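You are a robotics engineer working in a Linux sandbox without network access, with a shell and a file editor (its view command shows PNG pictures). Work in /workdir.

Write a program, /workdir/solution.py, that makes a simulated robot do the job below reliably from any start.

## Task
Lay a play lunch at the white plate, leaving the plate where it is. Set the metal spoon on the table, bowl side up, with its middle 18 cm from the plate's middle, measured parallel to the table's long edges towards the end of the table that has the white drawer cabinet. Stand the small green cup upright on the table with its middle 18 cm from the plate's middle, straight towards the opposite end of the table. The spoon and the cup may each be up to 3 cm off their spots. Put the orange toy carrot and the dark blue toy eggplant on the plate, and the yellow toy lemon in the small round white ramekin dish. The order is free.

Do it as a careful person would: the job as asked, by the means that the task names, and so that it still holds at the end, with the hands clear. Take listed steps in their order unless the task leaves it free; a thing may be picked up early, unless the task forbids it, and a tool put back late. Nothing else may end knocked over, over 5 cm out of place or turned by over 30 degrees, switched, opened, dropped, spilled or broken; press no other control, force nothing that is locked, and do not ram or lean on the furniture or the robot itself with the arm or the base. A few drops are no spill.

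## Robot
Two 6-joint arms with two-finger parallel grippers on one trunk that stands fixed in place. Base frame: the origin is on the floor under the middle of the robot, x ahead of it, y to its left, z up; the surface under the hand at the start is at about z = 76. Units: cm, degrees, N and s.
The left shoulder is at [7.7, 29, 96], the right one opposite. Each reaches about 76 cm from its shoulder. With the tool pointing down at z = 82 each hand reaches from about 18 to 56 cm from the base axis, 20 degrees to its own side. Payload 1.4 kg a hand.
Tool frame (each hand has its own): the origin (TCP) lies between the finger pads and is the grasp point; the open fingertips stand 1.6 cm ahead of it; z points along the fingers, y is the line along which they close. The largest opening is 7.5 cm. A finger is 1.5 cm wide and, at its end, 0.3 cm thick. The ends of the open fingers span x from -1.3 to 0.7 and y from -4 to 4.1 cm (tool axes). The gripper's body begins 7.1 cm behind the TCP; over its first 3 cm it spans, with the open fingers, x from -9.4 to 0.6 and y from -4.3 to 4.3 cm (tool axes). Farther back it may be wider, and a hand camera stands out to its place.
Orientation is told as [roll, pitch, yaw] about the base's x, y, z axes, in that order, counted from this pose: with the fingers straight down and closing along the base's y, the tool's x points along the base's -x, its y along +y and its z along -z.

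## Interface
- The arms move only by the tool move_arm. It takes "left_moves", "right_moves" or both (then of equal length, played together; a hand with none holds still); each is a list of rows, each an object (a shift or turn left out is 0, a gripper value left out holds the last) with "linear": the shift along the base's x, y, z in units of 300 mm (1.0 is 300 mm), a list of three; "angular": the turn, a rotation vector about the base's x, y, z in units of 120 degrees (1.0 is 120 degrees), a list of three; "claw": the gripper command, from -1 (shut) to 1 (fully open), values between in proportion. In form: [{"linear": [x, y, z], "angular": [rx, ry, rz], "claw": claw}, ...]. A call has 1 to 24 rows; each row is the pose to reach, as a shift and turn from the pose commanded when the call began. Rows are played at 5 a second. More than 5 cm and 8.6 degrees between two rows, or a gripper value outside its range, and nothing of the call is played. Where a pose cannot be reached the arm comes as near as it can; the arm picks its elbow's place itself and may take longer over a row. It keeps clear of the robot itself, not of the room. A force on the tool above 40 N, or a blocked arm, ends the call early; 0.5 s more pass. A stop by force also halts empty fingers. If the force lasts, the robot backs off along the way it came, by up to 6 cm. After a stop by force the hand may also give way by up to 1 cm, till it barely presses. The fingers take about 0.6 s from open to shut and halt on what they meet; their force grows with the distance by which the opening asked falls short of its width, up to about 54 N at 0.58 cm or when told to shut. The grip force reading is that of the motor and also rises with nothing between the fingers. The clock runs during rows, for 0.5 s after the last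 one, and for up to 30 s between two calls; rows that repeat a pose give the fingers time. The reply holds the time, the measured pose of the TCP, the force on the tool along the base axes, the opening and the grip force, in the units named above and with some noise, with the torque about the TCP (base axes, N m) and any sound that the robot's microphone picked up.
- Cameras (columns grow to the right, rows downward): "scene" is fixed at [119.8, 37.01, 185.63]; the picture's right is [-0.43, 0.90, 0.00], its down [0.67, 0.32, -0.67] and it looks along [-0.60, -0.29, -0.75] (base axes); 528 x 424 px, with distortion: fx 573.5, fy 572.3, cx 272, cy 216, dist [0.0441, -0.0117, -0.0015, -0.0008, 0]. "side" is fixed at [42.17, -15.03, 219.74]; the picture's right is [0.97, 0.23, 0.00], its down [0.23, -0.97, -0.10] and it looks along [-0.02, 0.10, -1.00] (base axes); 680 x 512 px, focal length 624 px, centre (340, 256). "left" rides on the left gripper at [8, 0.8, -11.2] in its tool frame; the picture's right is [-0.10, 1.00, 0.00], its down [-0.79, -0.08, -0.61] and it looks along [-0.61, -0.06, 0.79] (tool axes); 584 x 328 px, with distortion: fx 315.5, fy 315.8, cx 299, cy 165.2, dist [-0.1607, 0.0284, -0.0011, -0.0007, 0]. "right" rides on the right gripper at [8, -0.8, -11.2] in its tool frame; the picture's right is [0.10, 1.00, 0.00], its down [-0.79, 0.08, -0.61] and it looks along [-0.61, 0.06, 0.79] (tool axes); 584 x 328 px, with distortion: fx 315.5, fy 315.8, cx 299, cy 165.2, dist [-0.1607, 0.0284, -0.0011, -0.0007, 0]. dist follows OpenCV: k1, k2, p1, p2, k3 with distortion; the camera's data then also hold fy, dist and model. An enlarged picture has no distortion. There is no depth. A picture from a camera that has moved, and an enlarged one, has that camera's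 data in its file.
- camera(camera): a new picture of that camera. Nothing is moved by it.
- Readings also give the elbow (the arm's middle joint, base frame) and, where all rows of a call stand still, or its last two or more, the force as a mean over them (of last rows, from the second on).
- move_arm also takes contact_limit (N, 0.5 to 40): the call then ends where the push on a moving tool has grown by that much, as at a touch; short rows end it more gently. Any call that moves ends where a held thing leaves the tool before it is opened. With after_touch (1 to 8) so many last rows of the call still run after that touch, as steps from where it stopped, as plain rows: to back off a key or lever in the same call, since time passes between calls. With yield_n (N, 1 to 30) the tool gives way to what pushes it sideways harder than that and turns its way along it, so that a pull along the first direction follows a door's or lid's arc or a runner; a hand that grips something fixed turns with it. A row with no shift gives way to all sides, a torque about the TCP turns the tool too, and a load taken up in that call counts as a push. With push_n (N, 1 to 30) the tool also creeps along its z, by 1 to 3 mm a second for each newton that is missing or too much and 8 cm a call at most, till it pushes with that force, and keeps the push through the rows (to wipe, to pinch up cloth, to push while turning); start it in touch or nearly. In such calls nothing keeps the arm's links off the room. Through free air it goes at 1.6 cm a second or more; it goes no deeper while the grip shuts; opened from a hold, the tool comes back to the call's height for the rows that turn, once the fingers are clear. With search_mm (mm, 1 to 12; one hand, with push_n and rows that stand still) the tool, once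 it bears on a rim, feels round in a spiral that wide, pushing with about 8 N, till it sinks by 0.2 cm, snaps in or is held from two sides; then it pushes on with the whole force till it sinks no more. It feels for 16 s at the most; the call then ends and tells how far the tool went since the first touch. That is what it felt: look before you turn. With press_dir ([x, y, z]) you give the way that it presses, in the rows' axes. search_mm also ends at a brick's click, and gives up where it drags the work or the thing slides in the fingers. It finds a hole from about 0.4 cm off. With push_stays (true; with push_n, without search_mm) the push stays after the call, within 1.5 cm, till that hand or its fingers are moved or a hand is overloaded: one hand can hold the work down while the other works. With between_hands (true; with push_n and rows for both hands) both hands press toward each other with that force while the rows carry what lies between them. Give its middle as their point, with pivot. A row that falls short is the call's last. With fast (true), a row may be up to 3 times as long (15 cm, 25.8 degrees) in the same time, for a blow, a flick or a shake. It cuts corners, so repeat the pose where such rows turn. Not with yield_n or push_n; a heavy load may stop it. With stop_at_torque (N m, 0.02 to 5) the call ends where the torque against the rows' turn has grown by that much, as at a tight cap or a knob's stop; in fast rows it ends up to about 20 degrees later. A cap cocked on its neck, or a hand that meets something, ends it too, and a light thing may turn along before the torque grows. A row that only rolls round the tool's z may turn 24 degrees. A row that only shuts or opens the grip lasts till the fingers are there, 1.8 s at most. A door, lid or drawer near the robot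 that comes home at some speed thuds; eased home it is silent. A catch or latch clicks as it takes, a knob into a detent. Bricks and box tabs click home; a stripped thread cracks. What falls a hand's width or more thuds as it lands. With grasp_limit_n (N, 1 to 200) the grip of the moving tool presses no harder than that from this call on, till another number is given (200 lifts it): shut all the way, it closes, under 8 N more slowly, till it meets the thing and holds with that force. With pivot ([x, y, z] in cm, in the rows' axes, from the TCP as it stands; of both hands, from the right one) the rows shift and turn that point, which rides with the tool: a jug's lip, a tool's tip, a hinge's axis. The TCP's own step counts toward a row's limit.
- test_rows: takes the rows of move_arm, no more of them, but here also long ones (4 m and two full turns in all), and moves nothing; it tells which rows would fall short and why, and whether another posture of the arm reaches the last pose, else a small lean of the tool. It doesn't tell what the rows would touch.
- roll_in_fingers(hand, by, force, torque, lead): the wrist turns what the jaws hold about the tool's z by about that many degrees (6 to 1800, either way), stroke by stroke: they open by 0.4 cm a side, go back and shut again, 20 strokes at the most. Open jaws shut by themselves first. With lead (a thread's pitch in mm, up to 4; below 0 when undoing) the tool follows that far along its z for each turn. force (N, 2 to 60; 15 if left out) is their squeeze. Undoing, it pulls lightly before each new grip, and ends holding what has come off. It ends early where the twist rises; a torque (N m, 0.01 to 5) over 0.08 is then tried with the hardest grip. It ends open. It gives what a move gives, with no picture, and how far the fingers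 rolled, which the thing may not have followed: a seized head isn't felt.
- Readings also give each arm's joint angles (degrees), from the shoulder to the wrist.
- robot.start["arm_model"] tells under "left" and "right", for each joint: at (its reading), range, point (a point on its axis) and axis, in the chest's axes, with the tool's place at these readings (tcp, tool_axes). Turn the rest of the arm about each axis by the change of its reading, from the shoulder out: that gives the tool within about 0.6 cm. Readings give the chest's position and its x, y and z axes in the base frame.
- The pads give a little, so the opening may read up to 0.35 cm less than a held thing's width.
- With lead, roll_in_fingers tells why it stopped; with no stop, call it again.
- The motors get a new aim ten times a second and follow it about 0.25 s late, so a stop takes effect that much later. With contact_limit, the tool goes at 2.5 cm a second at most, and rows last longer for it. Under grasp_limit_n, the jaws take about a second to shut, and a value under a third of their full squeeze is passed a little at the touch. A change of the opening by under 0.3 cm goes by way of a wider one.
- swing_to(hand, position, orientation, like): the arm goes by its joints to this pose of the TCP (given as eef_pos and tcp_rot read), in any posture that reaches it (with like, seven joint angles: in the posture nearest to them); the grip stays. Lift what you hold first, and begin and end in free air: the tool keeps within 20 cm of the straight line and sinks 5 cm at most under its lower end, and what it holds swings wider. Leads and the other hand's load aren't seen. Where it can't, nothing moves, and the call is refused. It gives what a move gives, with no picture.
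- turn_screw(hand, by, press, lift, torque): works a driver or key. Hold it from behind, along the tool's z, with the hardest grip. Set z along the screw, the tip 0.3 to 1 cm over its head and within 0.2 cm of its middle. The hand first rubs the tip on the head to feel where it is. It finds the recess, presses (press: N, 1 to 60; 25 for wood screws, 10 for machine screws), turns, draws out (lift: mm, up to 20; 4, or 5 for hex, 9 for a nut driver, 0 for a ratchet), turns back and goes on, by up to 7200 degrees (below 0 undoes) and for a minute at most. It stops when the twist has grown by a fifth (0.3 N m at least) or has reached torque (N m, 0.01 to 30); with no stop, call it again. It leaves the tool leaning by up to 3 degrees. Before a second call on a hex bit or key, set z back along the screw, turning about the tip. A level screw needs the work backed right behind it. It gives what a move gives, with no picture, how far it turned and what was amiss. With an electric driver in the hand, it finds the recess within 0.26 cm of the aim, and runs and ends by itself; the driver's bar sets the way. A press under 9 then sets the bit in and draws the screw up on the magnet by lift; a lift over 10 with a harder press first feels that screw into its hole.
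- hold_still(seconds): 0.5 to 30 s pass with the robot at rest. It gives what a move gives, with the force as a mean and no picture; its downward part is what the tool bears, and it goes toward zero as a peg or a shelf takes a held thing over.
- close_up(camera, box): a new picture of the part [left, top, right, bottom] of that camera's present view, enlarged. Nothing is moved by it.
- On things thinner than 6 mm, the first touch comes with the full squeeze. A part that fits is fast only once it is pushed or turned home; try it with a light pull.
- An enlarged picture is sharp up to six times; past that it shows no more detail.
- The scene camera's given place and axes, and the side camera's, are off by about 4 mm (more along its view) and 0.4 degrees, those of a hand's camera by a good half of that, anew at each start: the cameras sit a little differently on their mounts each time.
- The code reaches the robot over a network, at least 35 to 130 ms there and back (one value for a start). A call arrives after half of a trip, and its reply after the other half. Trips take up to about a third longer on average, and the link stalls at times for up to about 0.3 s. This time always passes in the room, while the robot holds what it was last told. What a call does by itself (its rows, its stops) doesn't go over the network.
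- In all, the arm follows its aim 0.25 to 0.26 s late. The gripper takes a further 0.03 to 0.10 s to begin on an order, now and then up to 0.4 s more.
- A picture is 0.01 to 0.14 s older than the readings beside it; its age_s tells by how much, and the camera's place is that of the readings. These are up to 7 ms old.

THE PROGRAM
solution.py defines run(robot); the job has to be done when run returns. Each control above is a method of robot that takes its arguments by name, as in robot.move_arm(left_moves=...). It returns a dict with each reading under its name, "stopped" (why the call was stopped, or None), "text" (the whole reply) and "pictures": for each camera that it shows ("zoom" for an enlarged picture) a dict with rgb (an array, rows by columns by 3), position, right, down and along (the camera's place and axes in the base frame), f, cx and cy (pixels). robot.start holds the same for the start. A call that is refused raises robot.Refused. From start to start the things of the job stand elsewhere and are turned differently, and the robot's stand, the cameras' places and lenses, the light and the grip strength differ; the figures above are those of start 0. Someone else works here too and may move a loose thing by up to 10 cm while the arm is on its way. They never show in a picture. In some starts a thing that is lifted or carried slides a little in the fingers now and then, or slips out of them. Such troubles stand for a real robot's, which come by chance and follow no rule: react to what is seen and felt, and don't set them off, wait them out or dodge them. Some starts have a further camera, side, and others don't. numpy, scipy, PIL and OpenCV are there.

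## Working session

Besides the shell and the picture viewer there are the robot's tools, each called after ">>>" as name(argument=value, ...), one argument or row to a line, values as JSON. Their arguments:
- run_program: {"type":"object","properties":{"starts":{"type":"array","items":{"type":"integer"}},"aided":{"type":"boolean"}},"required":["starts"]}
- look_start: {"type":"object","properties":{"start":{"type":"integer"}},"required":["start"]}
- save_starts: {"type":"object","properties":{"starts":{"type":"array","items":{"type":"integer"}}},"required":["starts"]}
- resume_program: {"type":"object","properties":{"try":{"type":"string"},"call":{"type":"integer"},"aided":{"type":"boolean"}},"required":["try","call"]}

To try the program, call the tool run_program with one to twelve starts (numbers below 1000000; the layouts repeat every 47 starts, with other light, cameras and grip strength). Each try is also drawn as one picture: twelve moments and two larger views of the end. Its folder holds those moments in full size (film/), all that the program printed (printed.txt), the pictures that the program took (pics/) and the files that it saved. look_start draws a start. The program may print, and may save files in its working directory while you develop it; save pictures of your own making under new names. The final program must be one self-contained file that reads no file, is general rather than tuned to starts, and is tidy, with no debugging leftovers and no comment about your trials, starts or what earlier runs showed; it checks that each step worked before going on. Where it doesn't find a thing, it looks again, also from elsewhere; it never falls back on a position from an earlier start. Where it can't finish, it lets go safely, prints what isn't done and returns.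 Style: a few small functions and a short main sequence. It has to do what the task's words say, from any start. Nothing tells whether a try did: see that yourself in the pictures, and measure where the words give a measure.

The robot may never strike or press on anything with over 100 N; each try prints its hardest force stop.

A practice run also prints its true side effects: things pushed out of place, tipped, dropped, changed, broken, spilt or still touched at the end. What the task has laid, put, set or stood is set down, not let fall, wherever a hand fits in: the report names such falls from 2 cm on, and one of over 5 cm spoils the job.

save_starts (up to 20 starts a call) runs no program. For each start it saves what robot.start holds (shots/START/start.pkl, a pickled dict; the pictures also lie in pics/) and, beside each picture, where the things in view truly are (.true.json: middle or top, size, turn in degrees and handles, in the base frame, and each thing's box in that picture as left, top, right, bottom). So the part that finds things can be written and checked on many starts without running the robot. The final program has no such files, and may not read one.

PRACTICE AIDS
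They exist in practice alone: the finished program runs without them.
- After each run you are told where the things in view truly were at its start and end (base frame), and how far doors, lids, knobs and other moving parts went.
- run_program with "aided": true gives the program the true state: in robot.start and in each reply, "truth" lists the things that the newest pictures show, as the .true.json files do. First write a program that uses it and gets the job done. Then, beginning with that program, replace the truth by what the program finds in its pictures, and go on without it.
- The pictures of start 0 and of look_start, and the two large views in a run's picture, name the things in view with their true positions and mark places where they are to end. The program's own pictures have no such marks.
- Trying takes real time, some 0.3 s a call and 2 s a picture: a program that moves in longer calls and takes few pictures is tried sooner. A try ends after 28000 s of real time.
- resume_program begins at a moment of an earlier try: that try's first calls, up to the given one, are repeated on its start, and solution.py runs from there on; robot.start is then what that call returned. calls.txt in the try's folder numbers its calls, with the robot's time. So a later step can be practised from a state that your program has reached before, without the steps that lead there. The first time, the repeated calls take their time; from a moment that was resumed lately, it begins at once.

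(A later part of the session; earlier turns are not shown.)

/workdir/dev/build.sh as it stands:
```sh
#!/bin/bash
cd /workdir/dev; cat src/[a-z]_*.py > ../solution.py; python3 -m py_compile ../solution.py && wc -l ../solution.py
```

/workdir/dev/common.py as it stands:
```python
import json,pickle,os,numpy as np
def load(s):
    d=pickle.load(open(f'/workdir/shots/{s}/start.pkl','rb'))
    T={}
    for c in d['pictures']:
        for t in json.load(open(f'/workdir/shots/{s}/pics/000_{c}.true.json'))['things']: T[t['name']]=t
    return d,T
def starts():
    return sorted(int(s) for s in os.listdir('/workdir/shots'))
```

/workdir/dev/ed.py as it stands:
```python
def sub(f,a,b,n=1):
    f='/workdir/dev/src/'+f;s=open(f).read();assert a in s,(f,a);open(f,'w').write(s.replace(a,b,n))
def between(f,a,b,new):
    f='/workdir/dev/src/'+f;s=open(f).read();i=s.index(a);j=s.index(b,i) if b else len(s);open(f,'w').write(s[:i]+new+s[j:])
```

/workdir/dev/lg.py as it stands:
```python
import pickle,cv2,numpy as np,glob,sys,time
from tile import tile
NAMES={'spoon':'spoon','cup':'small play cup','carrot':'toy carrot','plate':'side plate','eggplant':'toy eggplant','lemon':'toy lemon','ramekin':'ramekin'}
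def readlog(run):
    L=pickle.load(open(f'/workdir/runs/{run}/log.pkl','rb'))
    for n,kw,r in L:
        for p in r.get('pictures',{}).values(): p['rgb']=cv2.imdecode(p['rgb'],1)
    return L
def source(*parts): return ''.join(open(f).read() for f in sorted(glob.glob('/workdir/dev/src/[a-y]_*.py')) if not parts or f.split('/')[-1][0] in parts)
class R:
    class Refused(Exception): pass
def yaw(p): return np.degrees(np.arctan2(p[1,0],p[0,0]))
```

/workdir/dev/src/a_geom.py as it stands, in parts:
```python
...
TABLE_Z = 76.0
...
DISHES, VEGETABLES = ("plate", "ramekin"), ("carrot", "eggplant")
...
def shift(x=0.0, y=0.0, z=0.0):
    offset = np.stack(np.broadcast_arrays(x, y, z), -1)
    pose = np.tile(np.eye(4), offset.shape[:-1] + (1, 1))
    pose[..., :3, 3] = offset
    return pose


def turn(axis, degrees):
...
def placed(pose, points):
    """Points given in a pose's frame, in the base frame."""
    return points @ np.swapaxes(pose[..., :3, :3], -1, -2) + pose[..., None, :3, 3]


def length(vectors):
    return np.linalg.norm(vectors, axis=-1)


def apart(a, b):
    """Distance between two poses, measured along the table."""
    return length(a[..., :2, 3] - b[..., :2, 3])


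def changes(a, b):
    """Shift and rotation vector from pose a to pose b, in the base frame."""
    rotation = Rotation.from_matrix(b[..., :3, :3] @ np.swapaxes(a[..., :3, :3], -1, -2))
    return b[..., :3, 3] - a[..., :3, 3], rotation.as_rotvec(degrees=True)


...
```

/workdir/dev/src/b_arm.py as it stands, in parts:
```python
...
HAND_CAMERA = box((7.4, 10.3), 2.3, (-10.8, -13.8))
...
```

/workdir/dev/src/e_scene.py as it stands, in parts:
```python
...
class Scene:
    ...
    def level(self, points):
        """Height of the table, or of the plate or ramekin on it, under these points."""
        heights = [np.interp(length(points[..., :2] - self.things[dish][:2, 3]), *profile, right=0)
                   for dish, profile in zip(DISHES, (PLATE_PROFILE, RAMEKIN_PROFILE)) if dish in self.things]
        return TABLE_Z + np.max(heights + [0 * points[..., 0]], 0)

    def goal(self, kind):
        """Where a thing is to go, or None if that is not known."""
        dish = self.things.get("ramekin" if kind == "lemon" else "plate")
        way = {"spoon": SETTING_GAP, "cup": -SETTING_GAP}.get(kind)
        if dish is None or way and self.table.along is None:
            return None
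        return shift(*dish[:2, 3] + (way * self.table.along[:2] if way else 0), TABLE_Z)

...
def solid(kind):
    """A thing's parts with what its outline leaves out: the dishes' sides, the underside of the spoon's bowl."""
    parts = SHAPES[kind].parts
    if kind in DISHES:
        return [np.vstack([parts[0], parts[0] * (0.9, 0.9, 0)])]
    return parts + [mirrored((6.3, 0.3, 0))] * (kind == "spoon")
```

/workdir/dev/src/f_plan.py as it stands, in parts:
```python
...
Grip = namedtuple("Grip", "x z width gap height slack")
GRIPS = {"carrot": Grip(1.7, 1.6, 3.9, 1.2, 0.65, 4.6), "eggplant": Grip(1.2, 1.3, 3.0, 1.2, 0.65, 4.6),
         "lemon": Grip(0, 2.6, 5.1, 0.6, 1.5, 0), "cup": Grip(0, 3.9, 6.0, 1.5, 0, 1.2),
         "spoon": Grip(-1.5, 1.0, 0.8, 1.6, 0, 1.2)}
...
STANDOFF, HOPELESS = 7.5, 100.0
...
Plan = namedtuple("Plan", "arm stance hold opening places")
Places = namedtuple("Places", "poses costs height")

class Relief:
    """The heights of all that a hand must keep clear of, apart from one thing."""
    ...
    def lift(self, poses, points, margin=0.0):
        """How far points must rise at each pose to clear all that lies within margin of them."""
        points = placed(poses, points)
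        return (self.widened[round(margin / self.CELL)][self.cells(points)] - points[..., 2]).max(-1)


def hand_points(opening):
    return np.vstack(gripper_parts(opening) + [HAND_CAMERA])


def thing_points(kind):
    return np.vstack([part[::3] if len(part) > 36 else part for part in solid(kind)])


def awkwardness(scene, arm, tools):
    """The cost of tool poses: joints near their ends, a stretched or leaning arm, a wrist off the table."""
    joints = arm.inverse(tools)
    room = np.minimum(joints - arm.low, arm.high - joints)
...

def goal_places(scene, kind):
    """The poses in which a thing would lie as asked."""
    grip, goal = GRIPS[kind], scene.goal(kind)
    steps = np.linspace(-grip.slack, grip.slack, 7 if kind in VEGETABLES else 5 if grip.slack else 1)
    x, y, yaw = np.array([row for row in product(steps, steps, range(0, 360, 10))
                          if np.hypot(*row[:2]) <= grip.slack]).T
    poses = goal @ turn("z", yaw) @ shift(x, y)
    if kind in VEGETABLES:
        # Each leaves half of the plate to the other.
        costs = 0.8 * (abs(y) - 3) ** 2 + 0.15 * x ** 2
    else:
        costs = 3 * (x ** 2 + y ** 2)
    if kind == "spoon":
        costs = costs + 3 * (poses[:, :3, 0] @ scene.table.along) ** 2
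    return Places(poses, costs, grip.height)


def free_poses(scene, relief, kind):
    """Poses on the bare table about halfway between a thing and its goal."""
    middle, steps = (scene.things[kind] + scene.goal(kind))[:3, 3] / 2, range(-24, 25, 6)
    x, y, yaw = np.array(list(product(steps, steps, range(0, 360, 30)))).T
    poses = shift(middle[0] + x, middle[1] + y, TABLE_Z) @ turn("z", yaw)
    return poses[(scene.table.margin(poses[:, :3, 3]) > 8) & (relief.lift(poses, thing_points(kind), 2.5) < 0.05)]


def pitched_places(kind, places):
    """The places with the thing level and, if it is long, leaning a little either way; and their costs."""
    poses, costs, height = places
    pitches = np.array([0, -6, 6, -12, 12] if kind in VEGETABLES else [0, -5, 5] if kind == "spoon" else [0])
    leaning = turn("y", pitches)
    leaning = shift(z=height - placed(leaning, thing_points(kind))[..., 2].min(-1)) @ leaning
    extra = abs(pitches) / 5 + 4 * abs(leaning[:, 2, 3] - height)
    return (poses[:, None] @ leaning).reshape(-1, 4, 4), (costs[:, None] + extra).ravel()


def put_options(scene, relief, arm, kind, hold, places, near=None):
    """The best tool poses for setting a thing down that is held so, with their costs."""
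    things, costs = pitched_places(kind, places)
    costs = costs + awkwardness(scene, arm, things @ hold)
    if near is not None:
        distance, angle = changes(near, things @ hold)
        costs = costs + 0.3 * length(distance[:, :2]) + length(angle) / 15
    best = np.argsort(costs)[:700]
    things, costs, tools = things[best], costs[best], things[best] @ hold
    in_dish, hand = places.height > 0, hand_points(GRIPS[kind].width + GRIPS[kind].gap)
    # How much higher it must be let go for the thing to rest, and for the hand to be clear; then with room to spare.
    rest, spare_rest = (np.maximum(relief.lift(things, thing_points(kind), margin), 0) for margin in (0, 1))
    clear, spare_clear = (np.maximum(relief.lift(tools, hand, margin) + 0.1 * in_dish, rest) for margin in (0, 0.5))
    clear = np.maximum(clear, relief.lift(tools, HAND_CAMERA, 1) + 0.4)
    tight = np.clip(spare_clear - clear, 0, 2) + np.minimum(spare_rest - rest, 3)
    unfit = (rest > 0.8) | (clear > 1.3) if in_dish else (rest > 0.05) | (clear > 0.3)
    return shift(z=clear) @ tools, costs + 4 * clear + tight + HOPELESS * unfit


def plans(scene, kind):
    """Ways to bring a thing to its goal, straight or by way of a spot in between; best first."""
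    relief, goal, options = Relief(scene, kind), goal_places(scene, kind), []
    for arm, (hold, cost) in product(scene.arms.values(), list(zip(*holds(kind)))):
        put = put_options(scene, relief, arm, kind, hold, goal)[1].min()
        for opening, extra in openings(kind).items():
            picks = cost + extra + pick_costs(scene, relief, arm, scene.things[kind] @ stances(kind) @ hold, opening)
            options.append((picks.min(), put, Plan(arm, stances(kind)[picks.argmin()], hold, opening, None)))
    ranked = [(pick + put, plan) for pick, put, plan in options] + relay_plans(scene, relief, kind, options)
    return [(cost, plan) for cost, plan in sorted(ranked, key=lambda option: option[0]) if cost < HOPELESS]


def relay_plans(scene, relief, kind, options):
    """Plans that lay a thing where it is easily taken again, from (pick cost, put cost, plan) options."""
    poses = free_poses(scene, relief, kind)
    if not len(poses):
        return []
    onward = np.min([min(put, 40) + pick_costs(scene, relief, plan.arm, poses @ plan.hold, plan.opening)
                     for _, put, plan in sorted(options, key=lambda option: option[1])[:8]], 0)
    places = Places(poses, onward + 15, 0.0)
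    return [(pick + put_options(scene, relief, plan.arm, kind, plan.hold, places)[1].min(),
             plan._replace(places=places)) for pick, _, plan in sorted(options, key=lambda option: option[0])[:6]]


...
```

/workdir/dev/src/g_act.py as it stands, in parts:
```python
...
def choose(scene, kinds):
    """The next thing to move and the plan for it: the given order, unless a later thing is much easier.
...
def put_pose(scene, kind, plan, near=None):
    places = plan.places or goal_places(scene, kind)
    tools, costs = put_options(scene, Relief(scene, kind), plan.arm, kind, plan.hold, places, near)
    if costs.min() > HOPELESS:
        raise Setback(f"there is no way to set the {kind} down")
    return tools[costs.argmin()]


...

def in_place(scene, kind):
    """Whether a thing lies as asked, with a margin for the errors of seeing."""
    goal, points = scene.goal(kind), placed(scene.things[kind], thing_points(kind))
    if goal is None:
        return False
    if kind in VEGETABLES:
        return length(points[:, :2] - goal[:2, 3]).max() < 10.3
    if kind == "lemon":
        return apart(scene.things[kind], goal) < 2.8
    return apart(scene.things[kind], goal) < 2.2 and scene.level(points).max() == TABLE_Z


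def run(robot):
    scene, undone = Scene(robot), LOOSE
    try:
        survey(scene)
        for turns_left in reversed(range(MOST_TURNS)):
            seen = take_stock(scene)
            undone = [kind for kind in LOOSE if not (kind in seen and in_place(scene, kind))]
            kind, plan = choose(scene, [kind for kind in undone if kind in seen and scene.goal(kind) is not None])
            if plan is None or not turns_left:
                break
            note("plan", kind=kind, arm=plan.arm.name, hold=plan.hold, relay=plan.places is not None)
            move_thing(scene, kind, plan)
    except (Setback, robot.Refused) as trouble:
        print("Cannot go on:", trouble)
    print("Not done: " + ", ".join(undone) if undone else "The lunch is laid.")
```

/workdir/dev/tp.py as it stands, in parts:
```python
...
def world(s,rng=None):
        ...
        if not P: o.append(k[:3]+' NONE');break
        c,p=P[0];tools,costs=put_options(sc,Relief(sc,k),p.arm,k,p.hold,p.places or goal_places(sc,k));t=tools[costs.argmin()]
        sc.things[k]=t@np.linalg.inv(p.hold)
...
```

View /tmp/a.png

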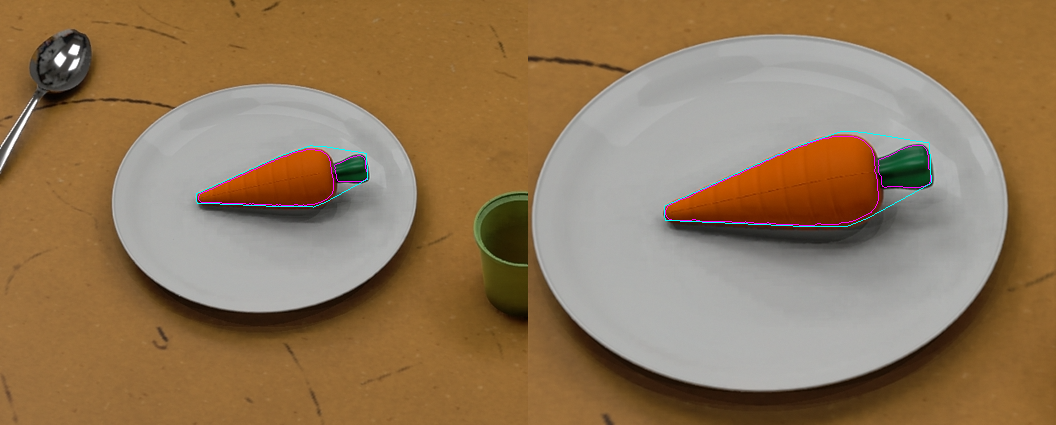

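```bash
cd /workdir/dev; python3 - <<'E'
from ed import *
sub('f_plan.py','''def thing_points(kind):
    return np.vstack([part[::3] if len(part) > 36 else part for part in solid(kind)])
''','''def thing_points(kind):
    """Points that stand for a thing: its parts' corners, and a line from end to end of each."""
    corners = [part[::3] if len(part) > 36 else part for part in solid(kind)]
    lines = [np.linspace(part[part[:, 0].argmin()], part[part[:, 0].argmax()], int(np.ptp(part[:, 0]) / 0.7))
             for part in corners]
    return np.vstack(corners + lines)
''')
E
cat > mc3.py <<'E'
# the first vegetable has rolled to the plate's middle: is there a place for the second?
from tp import *
exec(source('g'))
rng=np.random.default_rng(int(sys.argv[1]))
rehearse=lambda *a:True
for s in map(int,sys.argv[2:]):
    o=[]
    for trial in range(3):
        sc=world(s);first,second=('carrot','eggplant') if trial<2 else ('eggplant','carrot')
        a=rng.uniform(0,360);sc.things[first]=shift(z=0.65)@sc.goal(first)@shift(*rng.normal(0,0.8,2))@turn('z',a)
        sc.things['cup']=sc.goal('cup');steps=''
        for step in range(4):
            undone=[k for k in VEGETABLES if not in_place(sc,k)]
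            k,p=choose(sc,undone)
            if p is None: break
            t=put_pose(sc,k,p);sc.things[k]=t@np.linalg.inv(p.hold);steps+=k[0]+p.arm.name[0].upper()+'*'*(p.places is not None)
        o.append(f"{a%180:.0f}:{steps}{' FAIL' if undone else ' z%.1f'%(sc.things[second][2,3]-76)}")
    print(s,sc.things['plate'][:2,3],' | '.join(o),flush=True)
E
(python3 mc3.py 1 $(seq 0 2 33) > o0.txt 2>&1 & python3 mc3.py 2 $(seq 1 2 33) > o1.txt 2>&1; wait); cat o0.txt o1.txt
```

```text
0 [50.9 11.9] 4:eL z1.0 | 162:eL z0.9 | 118:cL z1.1
2 [ 68. -16.] 10:eR z0.9 | 119:eL*eR z1.4 | 163:cR z1.9
4 [57.4 13.5] 73:eL*eR z2.0 | 101:eL z1.0 | 166:cL z0.8
6 [60.2 13.4] 100:eL z1.0 | 42:eL z1.9 | 41:cL z1.1
8 [64.4 14. ] 10:eL z1.6 | 51:eL z1.1 | 94:cL z1.8
10 [68.2 11.7] 4:eL z1.0 | 115:eL z1.0 | 69:cL z1.8
12 [53.9 -6.3] 29:eR z0.8 | 136:eL z1.0 | 3:cR z1.2
14 [70.3 18.4] 121:eL z0.9 | 50:eL z0.7 | 54:cL z0.8
16 [56.6  5.4] 152:eL z1.0 | 62:eL z1.0 | 139:cL z1.2
18 [68.5  6.7] 97:eL z1.4 | 23:eL z1.0 | 135:cR z1.8
20 [75.5 -2.4] 64:eL*eR z1.4 | 94:eL*eR z1.7 | 48:cL*cR z1.4
22 [71.   1.3] 55:eL*eR*eR*eR* FAIL | 48:eL*eR*eR*eR* FAIL | 16:cL*cL z0.9
24 [67.6  1.5] 88:eL z1.4 | 93:eL z1.1 | 46:cL z1.6
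26 [57.4 18.3] 59:eR z1.8 | 122:eL z0.6 | 161:cL z0.7
28 [58.4  3. ] 73:eL z1.0 | 113:eL z1.5 | 99:cR z1.8
30 [56.1  7.6] 35:eL z1.0 | 0:eL z0.9 | 77:cL z1.1
32 [67.2 -0.4] 103:eL*eL z2.1 | 9:eL*eL z1.0 | 145:cL z1.3
1 [66.5  0.1] 94:eL*eL z1.5 | 33:eL*eR z1.0 | 68:cL z1.8
3 [51.3 50.8] 57:eL z1.1 | 156:eL z1.9 | 48:cL z1.1
5 [62.6 -3.8] 141:eL*eR z1.0 | 4:eL*eR z1.0 | 115:cR z1.5
7 [63.   5.7] 70:eL z1.1 | 73:eL z2.0 | 126:cL z1.7
9 [61.6  9.8] 6:eL z1.0 | 158:eR z0.6 | 119:cL z1.1
11 [ 49.9 -51.5] 122:eR z1.0 | 36:eR z1.1 | 164:cR z0.9
13 [60.1 13.9] 139:eL z0.7 | 96:eL z2.1 | 62:cL z1.2
15 [54.5 13.8] 7:eL z0.9 | 162:eL z0.9 | 1:cL z0.7
17 [67. -6.] 27:eL z1.4 | 167:eR z1.0 | 20:cR z1.5
19 [67.3  0.4] 154:eR z1.0 | 107:eL*eL*eL*eL* FAIL | 40:cL z1.7
21 [57.2 18.8] 161:eL*eL z1.2 | 140:eL z0.8 | 2:cL z1.1
23 [63.8 -5.9] 159:eL z1.4 | 103:eL z1.3 | 21:cR z1.2
25 [66.8  7.3] 97:eL z0.9 | 164:eL z1.9 | 132:cL z1.2
27 [62.8 -5.5] 172:eL z1.4 | 92:eL*eR*eR*eR* FAIL | 161:cR z1.7
29 [65.7  6.6] 17:eL z1.1 | 171:eR z1.3 | 21:cL z1.2
31 [61.3 -7. ] 18:eR z0.6 | 1:eR z1.0 | 74:cR z1.8
33 [69.5 -6.3] 115:eL*eL*eL*eL* FAIL | 160:eR z1.0 | 130:cR z2.1
```

```bash
cd /workdir/dev; cp -r src /tmp/src_021; cp -r src src_021; python3 - <<'E'
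from ed import *
between('f_plan.py','def goal_places(','def free_poses(','''def extent(kind, poses, middle):
    """How far a thing at these poses reaches from a pose's middle."""
    return length(placed(poses, thing_points(kind))[..., :2] - middle[:2, 3]).max(-1)


def resting_places(relief, kind, poses, costs, height=0.0):
    """A thing at these poses, level and, if it is long, leaning a little; each raised till it rests."""
    pitches = np.array([0, -6, 6, -12, 12] if kind in VEGETABLES else [0, -5, 5] if kind == "spoon" else [0])
    leaning = turn("y", pitches)
    leaning = shift(z=height - placed(leaning, thing_points(kind))[..., 2].min(-1)) @ leaning
    poses = (poses[:, None] @ leaning).reshape(-1, 4, 4)
    costs = (costs[:, None] + abs(pitches) / 5 + 4 * abs(leaning[:, 2, 3] - height)).ravel()
    rest, with_room = (np.maximum(relief.lift(poses, thing_points(kind), margin), 0) for margin in (0, 1))
    costs = costs + 4 * rest + np.minimum(with_room - rest, 3) + HOPELESS * (rest > (0.8 if height else 0.05))
    return Places(shift(z=rest) @ poses, costs, height > 0)


def goal_places(scene, relief, kind):
    """The places where a thing would lie as asked."""
    grip, goal = GRIPS[kind], scene.goal(kind)
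    steps = np.linspace(-grip.slack, grip.slack, 9 if kind in VEGETABLES else 5 if grip.slack else 1)
    x, y, yaw = np.array([row for row in product(steps, steps, range(0, 360, 10))
                          if np.hypot(*row[:2]) <= grip.slack]).T
    poses = goal @ turn("z", yaw) @ shift(x, y)
    if kind in VEGETABLES:
        # Each leaves half of the plate to the other.
        costs = 0.8 * (abs(y) - 3) ** 2 + 0.15 * x ** 2 + HOPELESS * (extent(kind, poses, goal) > 10.2)
    else:
        costs = 3 * (x ** 2 + y ** 2)
    if kind == "spoon":
        costs = costs + 3 * (poses[:, :3, 0] @ scene.table.along) ** 2
    return resting_places(relief, kind, poses, costs, grip.height)


''')
between('f_plan.py','def pitched_places(','def plans(','''def put_options(scene, relief, arm, kind, hold, places, near=None):
    """The best tool poses for setting a thing down that is held so, with their costs."""
    tools = places.poses @ hold
    costs = places.costs + awkwardness(scene, arm, tools)
    if near is not None:
        distance, angle = changes(near, tools)
        costs = costs + 0.3 * length(distance[:, :2]) + length(angle) / 15
    best = np.argsort(costs)[:700]
    tools, costs, hand = tools[best], costs[best], hand_points(GRIPS[kind].width + GRIPS[kind].gap)
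    # How much higher it must be let go for the hand to be clear, and to be so with room to spare.
    clear, with_room = (np.maximum(relief.lift(tools, hand, margin) + 0.1 * places.in_dish, 0) for margin in (0, 0.5))
    clear = np.maximum(clear, relief.lift(tools, HAND_CAMERA, 1) + 0.4)
    too_high = clear > (1.2 if places.in_dish else 0.3)
    return shift(z=clear) @ tools, costs + 4 * clear + np.clip(with_room - clear, 0, 2) + HOPELESS * too_high


''')
sub('f_plan.py','"poses costs height")','"poses costs in_dish")')
sub('f_plan.py','''    relief, goal, options = Relief(scene, kind), goal_places(scene, kind), []
''','''    relief = Relief(scene, kind)
    goal, options = goal_places(scene, relief, kind), []
''')
sub('f_plan.py','places = Places(poses, onward + 15, 0.0)','places = resting_places(relief, kind, poses, onward + 15)')
sub('f_plan.py','Grip(1.7, 1.6, 3.9, 1.2, 0.65, 4.6), "eggplant": Grip(1.2, 1.3, 3.0, 1.2, 0.65, 4.6)','Grip(1.7, 1.6, 3.9, 1.2, 0.65, 6), "eggplant": Grip(1.2, 1.3, 3.0, 1.2, 0.65, 6)')
sub('g_act.py','''    places = plan.places or goal_places(scene, kind)
    tools, costs = put_options(scene, Relief(scene, kind), plan.arm, kind, plan.hold, places, near)
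''','''    relief = Relief(scene, kind)
    places = plan.places or goal_places(scene, relief, kind)
    tools, costs = put_options(scene, relief, plan.arm, kind, plan.hold, places, near)
''')
between('g_act.py','def in_place(','def run(','''def in_place(scene, kind):
    """Whether a thing lies as asked, with a margin for the errors of seeing."""
    pose, goal = scene.things[kind], scene.goal(kind)
    if goal is None:
        return False
    if kind in VEGETABLES:
        return extent(kind, pose, goal) < 10.8
    if kind == "lemon":
        return apart(pose, goal) < 2.8
    return apart(pose, goal) < 2.2 and scene.level(placed(pose, thing_points(kind))).max() == TABLE_Z


''')
E
sed -i 's/p.places or goal_places(sc,k)/p.places or goal_places(sc,Relief(sc,k),k)/' tp.py
(python3 mc3.py 1 $(seq 0 2 33) > o0.txt 2>&1 & python3 mc3.py 2 $(seq 1 2 33) > o1.txt 2>&1; wait); cat o0.txt o1.txt
```

```text
0 [50.9 11.9] 4:eL z0.9 | 162:eL z0.9 | 118:cL z1.1
2 [ 68. -16.] 10:eR z1.1 | 119:eR z1.5 | 163:cR z1.3
4 [57.4 13.5] 73:eL z1.4 | 101:eL z0.9 | 166:cL z0.7
6 [60.2 13.4] 100:eL z1.2 | 42:eL z1.4 | 41:cL z1.1
8 [64.4 14. ] 10:eL z1.1 | 51:eL z1.4 | 94:cL z1.5
10 [68.2 11.7] 4:eL z1.1 | 115:eL z1.0 | 69:cL z1.8
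12 [53.9 -6.3] 29:eR z0.9 | 136:eL z0.9 | 3:cR z1.1
14 [70.3 18.4] 121:eL z1.1 | 50:eL z0.7 | 54:cL z1.1
16 [56.6  5.4] 152:eL z1.0 | 62:eL z1.1 | 139:cL z1.2
18 [68.5  6.7] 97:eL z1.4 | 23:eL z1.1 | 135:cR z1.8
20 [75.5 -2.4] 64:eL*eR z1.6 | 94:eL*eR z1.6 | 48:cL*cR z1.4
22 [71.   1.3] 55:eL*eR z1.6 | 48:eL*eR z1.3 | 16:cL*cL z0.8
24 [67.6  1.5] 88:eL z1.3 | 93:eL z1.2 | 46:cL z1.3
26 [57.4 18.3] 59:eL z0.9 | 122:eL z0.6 | 161:cL z1.1
28 [58.4  3. ] 73:eR z1.0 | 113:eL z1.3 | 99:cL z1.2
30 [56.1  7.6] 35:eL z1.0 | 0:eL z0.9 | 77:cL z1.2
32 [67.2 -0.4] 103:eL*eR z1.3 | 9:eL*eL z1.0 | 145:cL z1.4
1 [66.5  0.1] 94:eL z1.9 | 33:eL z1.3 | 68:cL z1.8
3 [51.3 50.8] 57:eL z1.1 | 156:eL z1.1 | 48:cL z1.1
5 [62.6 -3.8] 141:eL*eR z1.0 | 4:eL*eR z1.0 | 115:cR z1.4
7 [63.   5.7] 70:eL z1.2 | 73:eL z1.1 | 126:cL z1.7
9 [61.6  9.8] 6:eL z0.9 | 158:eR z0.6 | 119:cL z1.1
11 [ 49.9 -51.5] 122:eR z1.0 | 36:eR z1.1 | 164:cR z0.9
13 [60.1 13.9] 139:eL z0.7 | 96:eL z1.4 | 62:cL z1.1
15 [54.5 13.8] 7:eL z0.9 | 162:eL z1.0 | 1:cL z1.0
17 [67. -6.] 27:eL z1.2 | 167:eR z0.9 | 20:cR z1.3
19 [67.3  0.4] 154:eR z1.1 | 107:eR z1.3 | 40:cL z1.7
21 [57.2 18.8] 161:eL z2.1 | 140:eL z0.9 | 2:cL z1.1
23 [63.8 -5.9] 159:eL z1.7 | 103:eL z1.3 | 21:cR z1.1
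25 [66.8  7.3] 97:eL z1.1 | 164:eL z1.1 | 132:cL z1.1
27 [62.8 -5.5] 172:eL z1.2 | 92:eL z1.6 | 161:cR z1.6
29 [65.7  6.6] 17:eL z0.9 | 171:eL z1.3 | 21:cL z1.1
31 [61.3 -7. ] 18:eR z0.6 | 1:eR z1.0 | 74:cR z1.8
33 [69.5 -6.3] 115:eR z1.6 | 160:eR z1.1 | 130:cL z1.5
```

```bash
cd /workdir/dev; ./build.sh; nohup python3 mc2.py 2 70 > o0.txt 2>&1 &
python3 - <<'E'
import numpy as np
r=np.random.default_rng(5);L=list(r.permutation(34))+list(r.permutation(34))+list(r.permutation(34))
S=[int(l+47*r.integers(10,21000)) for l in L]
for i in range(0,96,12): print(S[i:i+12],[int(l) for l in L[i:i+12]])
E
```

```text
1308 ../solution.py
[787657, 835632, 375814, 29381, 704119, 106762, 604734, 169224, 928774, 668868, 978804, 609090] [31, 19, 2, 6, 12, 25, 32, 24, 7, 11, 29, 17]
[714386, 371375, 798398, 111882, 151249, 355860, 703739, 479427, 836660, 929263, 396258, 418692] [33, 28, 9, 22, 3, 23, 8, 27, 13, 26, 1, 16]
[546264, 637246, 473499, 594470, 946081, 724556, 313448, 420054, 397113, 148802, 1396, 781755] [30, 20, 21, 14, 18, 4, 5, 15, 10, 0, 33, 4]
[414974, 347503, 623388, 556911, 922810, 607617, 911685, 571395, 323410, 318815, 976019, 578591] [11, 32, 27, 8, 12, 1, 26, 16, 3, 14, 17, 21]
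[185632, 820015, 812639, 11985, 155600, 683497, 400129, 336965, 72975, 188156, 846965, 821291] [29, 6, 9, 0, 30, 23, 18, 22, 31, 15, 25, 13]
[818101, 564494, 138396, 318576, 520433, 983072, 255123, 541492, 485611, 496475, 546216, 695510] [19, 24, 28, 10, 2, 20, 7, 5, 7, 14, 29, 4]
[105308, 968218, 853191, 758086, 275395, 435331, 441596, 305274, 56919, 734588, 3159, 752248] [28, 18, 0, 23, 22, 17, 31, 9, 2, 25, 10, 13]
[192983, 634855, 337512, 233575, 916092, 468614, 878201, 187886, 474468, 342886, 449118, 12239] [1, 26, 5, 32, 15, 24, 6, 27, 3, 21, 33, 19]
```

>>> run_program(
  starts=[787657,835632,375814,29381,704119,106762,604734,169224,928774,668868,978804,609090],
  aided=true,
)

```text
start 787657: the program ran to its end; ended at 305 s after 252 calls; force stops 0; side effects: none; picture: runs/022_start787657/film.png
truly, at the start (base frame, cm): spoon middle [35.3, -16.7, 76.9], turned -30.0 degrees; work table top [85.0, -25.0, 76.0], turned -90.0 degrees; small play cup middle [49.7, 16.8, 79.0], turned -49.0 degrees; toy carrot middle [30.5, 4.9, 78.0], turned 23.0 degrees; side plate middle [61.3, -7.0, 77.0], turned -90.0 degrees; toy eggplant middle [38.9, 27.8, 77.6], turned 51.0 degrees; toy lemon middle [32.2, -36.4, 78.5], turned 16.0 degrees; ramekin middle [57.8, -43.2, 78.3], turned -89.0 degrees
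truly, at the end (base frame, cm): spoon middle [60.5, -25.2, 76.9], turned -4.0 degrees; work table top [85.0, -25.0, 76.0], turned -90.0 degrees; small play cup middle [61.4, 10.4, 79.0], turned -52.0 degrees; toy carrot middle [58.8, -9.2, 79.1], turned -89.0 degrees; side plate middle [61.3, -7.0, 77.0], turned -90.0 degrees; toy eggplant middle [58.0, -2.6, 77.9], turned 37.0 degrees; toy lemon middle [58.3, -43.0, 79.3], turned 88.0 degrees; ramekin middle [57.9, -43.2, 78.3], turned -89.0 degrees; recorder power switch middle [32.9, -87.9, 82.4], turned to -11.0 degrees (shut -11.0, open 11.0)
truly, parts that move: recorder power switch turns from -11 (shut) to 11 (open) degrees: -11 at the start, -11 to -11 on the way, -11 at the end
Setback: the spoon is not where it was
The lunch is laid.
real 610 cpu 71 calls 306

start 835632: the program ran to its end; ended at 284 s after 231 calls; force stops 0; side effects: none; picture: runs/022_start835632/film.png
truly, at the start (base frame, cm): spoon middle [41.6, -8.9, 76.9], turned -30.0 degrees; work table top [90.0, -30.0, 76.0], turned -90.0 degrees; small play cup middle [54.0, 18.7, 79.0], turned -159.0 degrees; toy carrot middle [44.9, 5.2, 78.0], turned 167.0 degrees; side plate middle [67.3, 0.4, 77.0], turned -90.0 degrees; toy eggplant middle [35.1, 15.0, 77.6], turned -64.0 degrees; toy lemon middle [43.6, -39.3, 78.5], turned -27.0 degrees; ramekin middle [62.0, -45.3, 78.3], turned -87.0 degrees
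truly, at the end (base frame, cm): spoon middle [66.7, -18.0, 76.9], turned 10.0 degrees; work table top [90.0, -30.0, 76.0], turned -90.0 degrees; small play cup middle [67.1, 18.1, 79.0], turned -161.0 degrees; toy carrot middle [66.2, 3.7, 78.6], turned 170.0 degrees; side plate middle [67.3, 0.4, 77.0], turned -90.0 degrees; toy eggplant middle [67.2, -3.3, 78.2], turned -159.0 degrees; toy lemon middle [61.8, -45.9, 79.3], turned 3.0 degrees; ramekin middle [61.9, -45.6, 78.3], turned -86.0 degrees
no side
The lunch is laid.
real 573 cpu 57 calls 281

start 375814: the program ran to its end; ended at 286 s after 227 calls; force stops 0; side effects: none; picture: runs/022_start375814/film.png
truly, at the start (base frame, cm): spoon middle [37.9, -11.4, 76.9], turned -30.0 degrees; work table top [90.0, -30.0, 76.0], turned -90.0 degrees; small play cup middle [60.6, 27.1, 79.0], turned 134.0 degrees; toy carrot middle [51.9, 4.5, 78.0], turned -24.0 degrees; side plate middle [68.0, -16.0, 77.0], turned -90.0 degrees; toy eggplant middle [39.2, 19.8, 77.6], turned 20.0 degrees; toy lemon middle [32.2, -36.9, 78.5], turned -77.0 degrees; ramekin middle [45.9, -39.6, 78.3], turned 46.0 degrees
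truly, at the end (base frame, cm): spoon middle [68.0, -33.7, 76.9], turned -4.0 degrees; work table top [90.0, -30.0, 76.0], turned -90.0 degrees; small play cup middle [68.5, 1.8, 79.0], turned 116.0 degrees; toy carrot middle [68.7, -18.0, 78.6], turned 10.0 degrees; side plate middle [68.0, -16.0, 77.0], turned -90.0 degrees; toy eggplant middle [65.7, -12.4, 78.2], turned 10.0 degrees; toy lemon middle [46.1, -39.5, 79.3], turned -10.0 degrees; ramekin middle [45.9, -39.5, 78.3], turned 46.0 degrees
no side
The lunch is laid.
real 584 cpu 63 calls 277

start 29381: the program ran to its end; ended at 269 s after 224 calls; force stops 0; side effects: none; picture: runs/022_start29381/film.png
truly, at the start (base frame, cm): spoon middle [47.9, -6.0, 76.9], turned -30.0 degrees; work table top [85.0, -20.0, 76.0], turned -90.0 degrees; small play cup middle [43.6, 35.5, 79.0], turned 138.0 degrees; toy carrot middle [27.6, 12.1, 78.0], turned -82.0 degrees; side plate middle [60.2, 13.4, 77.0], turned -90.0 degrees; toy eggplant middle [37.5, 12.9, 77.6], turned 77.0 degrees; toy lemon middle [31.3, -35.6, 78.5], turned 167.0 degrees; ramekin middle [49.0, -21.2, 78.3], turned 106.0 degrees
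truly, at the end (base frame, cm): spoon middle [59.8, -4.7, 76.9], turned 10.0 degrees; work table top [85.0, -20.0, 76.0], turned -90.0 degrees; small play cup middle [60.5, 32.2, 79.0], turned 125.0 degrees; toy carrot middle [60.2, 11.1, 78.6], turned -12.0 degrees; side plate middle [60.2, 13.4, 77.0], turned -90.0 degrees; toy eggplant middle [61.0, 17.2, 78.2], turned 179.0 degrees; toy lemon middle [49.1, -21.1, 79.3], turned -170.0 degrees; ramekin middle [49.0, -21.1, 78.3], turned 105.0 degrees; recorder power switch middle [32.9, -82.9, 82.4], turned to -11.0 degrees (shut -11.0, open 11.0)
truly, parts that move: recorder power switch turns from -11 (shut) to 11 (open) degrees: -11 at the start, -11 to -11 on the way, -11 at the end; tilt lock knob turns from 0 (shut) to 90 (open) degrees: 0 at the start, 0 to 0 on the way, 0 at the end
no side
Setback: the spoon is not where it was
The lunch is laid.
real 586 cpu 63 calls 277

start 704119: the program ran to its end; ended at 240 s after 207 calls; force stops 0; side effects: none; picture: runs/022_start704119/film.png
truly, at the start (base frame, cm): spoon middle [26.2, -16.4, 76.9], turned -30.0 degrees; work table top [80.0, -30.0, 76.0], turned -90.0 degrees; small play cup middle [44.1, 19.0, 79.0], turned 83.0 degrees; toy carrot middle [24.0, 0.4, 78.0], turned -92.0 degrees; side plate middle [53.9, -6.3, 77.0], turned -90.0 degrees; toy eggplant middle [36.5, -1.2, 77.6], turned 109.0 degrees; toy lemon middle [24.9, -39.7, 78.5], turned -95.0 degrees; ramekin middle [36.1, -33.0, 78.3], turned 99.0 degrees
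truly, at the end (base frame, cm): spoon middle [53.7, -24.0, 76.9], turned 0.0 degrees; work table top [80.0, -30.0, 76.0], turned -90.0 degrees; small play cup middle [53.9, 11.9, 79.0], turned 80.0 degrees; toy carrot middle [51.2, -4.1, 78.6], turned -139.0 degrees; side plate middle [53.9, -6.3, 77.0], turned -90.0 degrees; toy eggplant middle [53.9, -9.3, 78.2], turned 10.0 degrees; toy lemon middle [36.2, -33.0, 79.3], turned -1.0 degrees; ramekin middle [36.1, -33.0, 78.3], turned 99.0 degrees
The lunch is laid.
real 531 cpu 64 calls 256

start 106762: the program ran to its end; ended at 293 s after 232 calls; force stops 0; side effects: none; picture: runs/022_start106762/film.png
truly, at the start (base frame, cm): spoon middle [37.2, -16.8, 76.9], turned -30.0 degrees; work table top [85.0, -25.0, 76.0], turned -90.0 degrees; small play cup middle [59.5, 30.5, 79.0], turned -155.0 degrees; toy carrot middle [31.6, -0.6, 78.0], turned 55.0 degrees; side plate middle [66.8, 7.3, 77.0], turned -90.0 degrees; toy eggplant middle [33.0, 17.0, 77.6], turned -47.0 degrees; toy lemon middle [38.7, -30.6, 78.5], turned 179.0 degrees; ramekin middle [62.3, -32.5, 78.3], turned 30.0 degrees
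truly, at the end (base frame, cm): spoon middle [66.5, -10.3, 76.9], turned 10.0 degrees; work table top [85.0, -25.0, 76.0], turned -90.0 degrees; small play cup middle [66.1, 25.2, 79.0], turned -154.0 degrees; toy carrot middle [65.5, 9.9, 78.6], turned 169.0 degrees; side plate middle [66.8, 7.3, 77.0], turned -90.0 degrees; toy eggplant middle [64.3, 4.4, 78.2], turned -29.0 degrees; toy lemon middle [62.0, -32.6, 79.3], turned 172.0 degrees; ramekin middle [62.3, -32.5, 78.3], turned 29.0 degrees; recorder power switch middle [32.9, -87.9, 82.4], turned to -11.0 degrees (shut -11.0, open 11.0)
truly, parts that move: recorder power switch turns from -11 (shut) to 11 (open) degrees: -11 at the start, -11 to -11 on the way, -11 at the end
The lunch is laid.
real 607 cpu 69 calls 286

start 604734: the program ran to its end; ended at 296 s after 238 calls; force stops 0; side effects: none; picture: runs/022_start604734/film.png
truly, at the start (base frame, cm): spoon middle [36.2, -1.0, 76.9], turned -30.0 degrees; work table top [85.0, -20.0, 76.0], turned -90.0 degrees; small play cup middle [49.7, 23.6, 79.0], turned -167.0 degrees; toy carrot middle [38.1, 13.3, 78.0], turned 73.0 degrees; side plate middle [67.2, -0.4, 77.0], turned -90.0 degrees; toy eggplant middle [29.4, 33.0, 77.6], turned 136.0 degrees; toy lemon middle [31.9, -36.7, 78.5], turned 54.0 degrees; ramekin middle [55.3, -40.8, 78.3], turned -84.0 degrees
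truly, at the end (base frame, cm): spoon middle [67.2, -17.7, 76.9], turned 10.0 degrees; work table top [85.0, -20.0, 76.0], turned -90.0 degrees; small play cup middle [67.5, 17.2, 79.0], turned -174.0 degrees; toy carrot middle [63.7, -2.2, 78.6], turned 148.0 degrees; side plate middle [67.2, -0.4, 77.0], turned -90.0 degrees; toy eggplant middle [67.3, 2.5, 78.2], turned 151.0 degrees; toy lemon middle [55.3, -40.6, 79.3], turned -39.0 degrees; ramekin middle [55.3, -40.8, 78.3], turned -85.0 degrees; recorder power switch middle [32.9, -82.9, 82.4], turned to -11.0 degrees (shut -11.0, open 11.0); memory stick middle [38.9, -82.9, 83.9], turned -90.0 degrees
truly, parts that move: recorder power switch turns from -11 (shut) to 11 (open) degrees: -11 at the start, -11 to -11 on the way, -11 at the end
The lunch is laid.
real 626 cpu 74 calls 287

start 169224: the program ran to its end; ended at 326 s after 254 calls; force stops 0; side effects: none; picture: runs/022_start169224/film.png
truly, at the start (base frame, cm): spoon middle [33.4, -10.7, 76.9], turned -30.0 degrees; work table top [85.0, -20.0, 76.0], turned -90.0 degrees; small play cup middle [57.5, 26.2, 79.0], turned 140.0 degrees; toy carrot middle [42.4, 10.0, 78.0], turned -54.0 degrees; side plate middle [67.6, 1.5, 77.0], turned -90.0 degrees; toy eggplant middle [33.9, 30.6, 77.6], turned 119.0 degrees; toy lemon middle [29.9, -27.9, 78.5], turned 138.0 degrees; ramekin middle [44.4, -32.1, 78.3], turned -86.0 degrees
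truly, at the end (base frame, cm): spoon middle [67.1, -15.9, 76.9], turned 9.0 degrees; work table top [85.0, -20.0, 76.0], turned -90.0 degrees; small play cup middle [67.6, 19.6, 79.0], turned 142.0 degrees; toy carrot middle [67.4, 4.4, 78.6], turned -9.0 degrees; side plate middle [67.6, 1.5, 77.0], turned -90.0 degrees; toy eggplant middle [65.6, -0.8, 78.2], turned 160.0 degrees; toy lemon middle [44.5, -32.2, 79.3], turned 120.0 degrees; ramekin middle [44.4, -32.1, 78.3], turned -85.0 degrees; recorder power switch middle [32.9, -82.9, 82.4], turned to -11.0 degrees (shut -11.0, open 11.0)
truly, parts that move: recorder power switch turns from -11 (shut) to 11 (open) degrees: -11 at the start, -11 to -11 on the way, -11 at the end
no side
The lunch is laid.
real 636 cpu 65 calls 313

start 928774: the program ran to its end; ended at 269 s after 223 calls; force stops 0; side effects: none; picture: runs/022_start928774/film.png
truly, at the start (base frame, cm): spoon middle [38.2, -12.1, 76.9], turned -30.0 degrees; work table top [85.0, -20.0, 76.0], turned -90.0 degrees; small play cup middle [49.8, 24.5, 79.0], turned -76.0 degrees; toy carrot middle [34.5, 5.8, 78.0], turned 16.0 degrees; side plate middle [63.0, 5.7, 77.0], turned -90.0 degrees; toy eggplant middle [36.1, 24.1, 77.6], turned -21.0 degrees; toy lemon middle [39.1, -28.2, 78.5], turned 104.0 degrees; ramekin middle [52.9, -31.2, 78.3], turned -176.0 degrees
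truly, at the end (base frame, cm): spoon middle [62.9, -11.9, 76.9], turned 10.0 degrees; work table top [85.0, -20.0, 76.0], turned -90.0 degrees; small play cup middle [62.8, 23.1, 79.0], turned -78.0 degrees; toy carrot middle [63.3, 8.0, 78.6], turned -10.0 degrees; side plate middle [63.0, 5.7, 77.0], turned -90.0 degrees; toy eggplant middle [60.7, 2.5, 78.2], turned -8.0 degrees; toy lemon middle [53.1, -30.9, 79.3], turned -179.0 degrees; ramekin middle [52.9, -31.2, 78.3], turned -176.0 degrees; recorder power switch middle [32.9, -82.9, 82.4], turned to -11.0 degrees (shut -11.0, open 11.0)
truly, parts that move: recorder power switch turns from -11 (shut) to 11 (open) degrees: -11 at the start, -11 to -11 on the way, -11 at the end
The lunch is laid.
real 609 cpu 70 calls 272

start 668868: the program ran to its end; ended at 312 s after 297 calls; force stops 0; side effects: none; picture: runs/022_start668868/film.png
truly, at the start (base frame, cm): spoon middle [29.0, -34.1, 76.9], turned -75.0 degrees; work table top [42.4, -77.8, 76.0], turned -135.0 degrees; small play cup middle [45.4, 1.3, 79.0], turned -41.0 degrees; toy carrot middle [32.8, -11.8, 78.0], turned -133.0 degrees; side plate middle [49.9, -51.5, 77.0], turned -135.0 degrees; toy eggplant middle [41.9, -13.8, 77.6], turned 23.0 degrees; toy lemon middle [-1.6, -53.8, 78.5], turned -141.0 degrees; ramekin middle [2.5, -65.5, 78.3], turned -172.0 degrees
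truly, at the end (base frame, cm): spoon middle [38.1, -63.5, 76.9], turned -50.0 degrees; work table top [42.4, -77.8, 76.0], turned -135.0 degrees; small play cup middle [62.8, -38.0, 79.0], turned -94.0 degrees; toy carrot middle [49.5, -47.7, 78.6], turned 170.0 degrees; side plate middle [49.9, -51.5, 77.0], turned -135.0 degrees; toy eggplant middle [48.9, -53.4, 78.2], turned -30.0 degrees; toy lemon middle [2.5, -65.7, 79.3], turned -129.0 degrees; ramekin middle [2.5, -65.5, 78.3], turned -172.0 degrees; small screwdriver middle [23.6, -87.6, 76.7], turned -88.0 degrees
no side
The lunch is laid.
real 631 cpu 68 calls 388

start 978804: the program ran to its end; ended at 257 s after 214 calls; force stops 0; side effects: none; picture: runs/022_start978804/film.png
truly, at the start (base frame, cm): spoon middle [48.3, -19.5, 76.9], turned -30.0 degrees; work table top [85.0, -30.0, 76.0], turned -90.0 degrees; small play cup middle [56.5, 29.7, 79.0], turned 88.0 degrees; toy carrot middle [28.4, -5.8, 78.0], turned 115.0 degrees; side plate middle [65.7, 6.6, 77.0], turned -90.0 degrees; toy eggplant middle [35.9, 22.0, 77.6], turned -58.0 degrees; toy lemon middle [29.1, -30.0, 78.5], turned -166.0 degrees; ramekin middle [54.0, -40.2, 78.3], turned 170.0 degrees
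truly, at the end (base frame, cm): spoon middle [64.9, -12.0, 76.9], turned 9.0 degrees; work table top [85.0, -30.0, 76.0], turned -90.0 degrees; small play cup middle [65.5, 24.2, 79.0], turned 86.0 degrees; toy carrot middle [61.7, 4.9, 78.6], turned 141.0 degrees; side plate middle [65.5, 6.5, 77.0], turned -89.0 degrees; toy eggplant middle [65.2, 9.7, 78.2], turned -30.0 degrees; toy lemon middle [53.7, -40.2, 79.3], turned 130.0 degrees; ramekin middle [53.9, -40.2, 78.3], turned 170.0 degrees
no side
The lunch is laid.
real 563 cpu 61 calls 263

start 609090: the program ran to its end; ended at 275 s after 220 calls; force stops 0; side effects: none; picture: runs/022_start609090/film.png
truly, at the start (base frame, cm): spoon middle [32.5, -16.1, 76.9], turned -30.0 degrees; work table top [85.0, -25.0, 76.0], turned -90.0 degrees; small play cup middle [51.4, 26.3, 79.0], turned 97.0 degrees; toy carrot middle [38.7, 3.6, 78.0], turned -161.0 degrees; side plate middle [67.0, -6.0, 77.0], turned -90.0 degrees; toy eggplant middle [48.1, 14.9, 77.6], turned 99.0 degrees; toy lemon middle [34.2, -36.1, 78.5], turned -98.0 degrees; ramekin middle [46.4, -30.2, 78.3], turned 165.0 degrees
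truly, at the end (base frame, cm): spoon middle [65.1, -24.1, 76.9], turned 10.0 degrees; work table top [85.0, -25.0, 76.0], turned -90.0 degrees; small play cup middle [66.8, 11.5, 79.0], turned 83.0 degrees; toy carrot middle [65.2, -9.4, 78.6], turned -172.0 degrees; side plate middle [67.0, -6.0, 77.0], turned -90.0 degrees; toy eggplant middle [66.4, -2.9, 78.2], turned 159.0 degrees; toy lemon middle [46.2, -30.3, 79.3], turned 2.0 degrees; ramekin middle [46.4, -30.2, 78.3], turned 165.0 degrees
truly, parts that move: recorder power switch turns from -11 (shut) to 11 (open) degrees: -11 at the start, -11 to -11 on the way, -11 at the end
The lunch is laid.
real 576 cpu 67 calls 269
```

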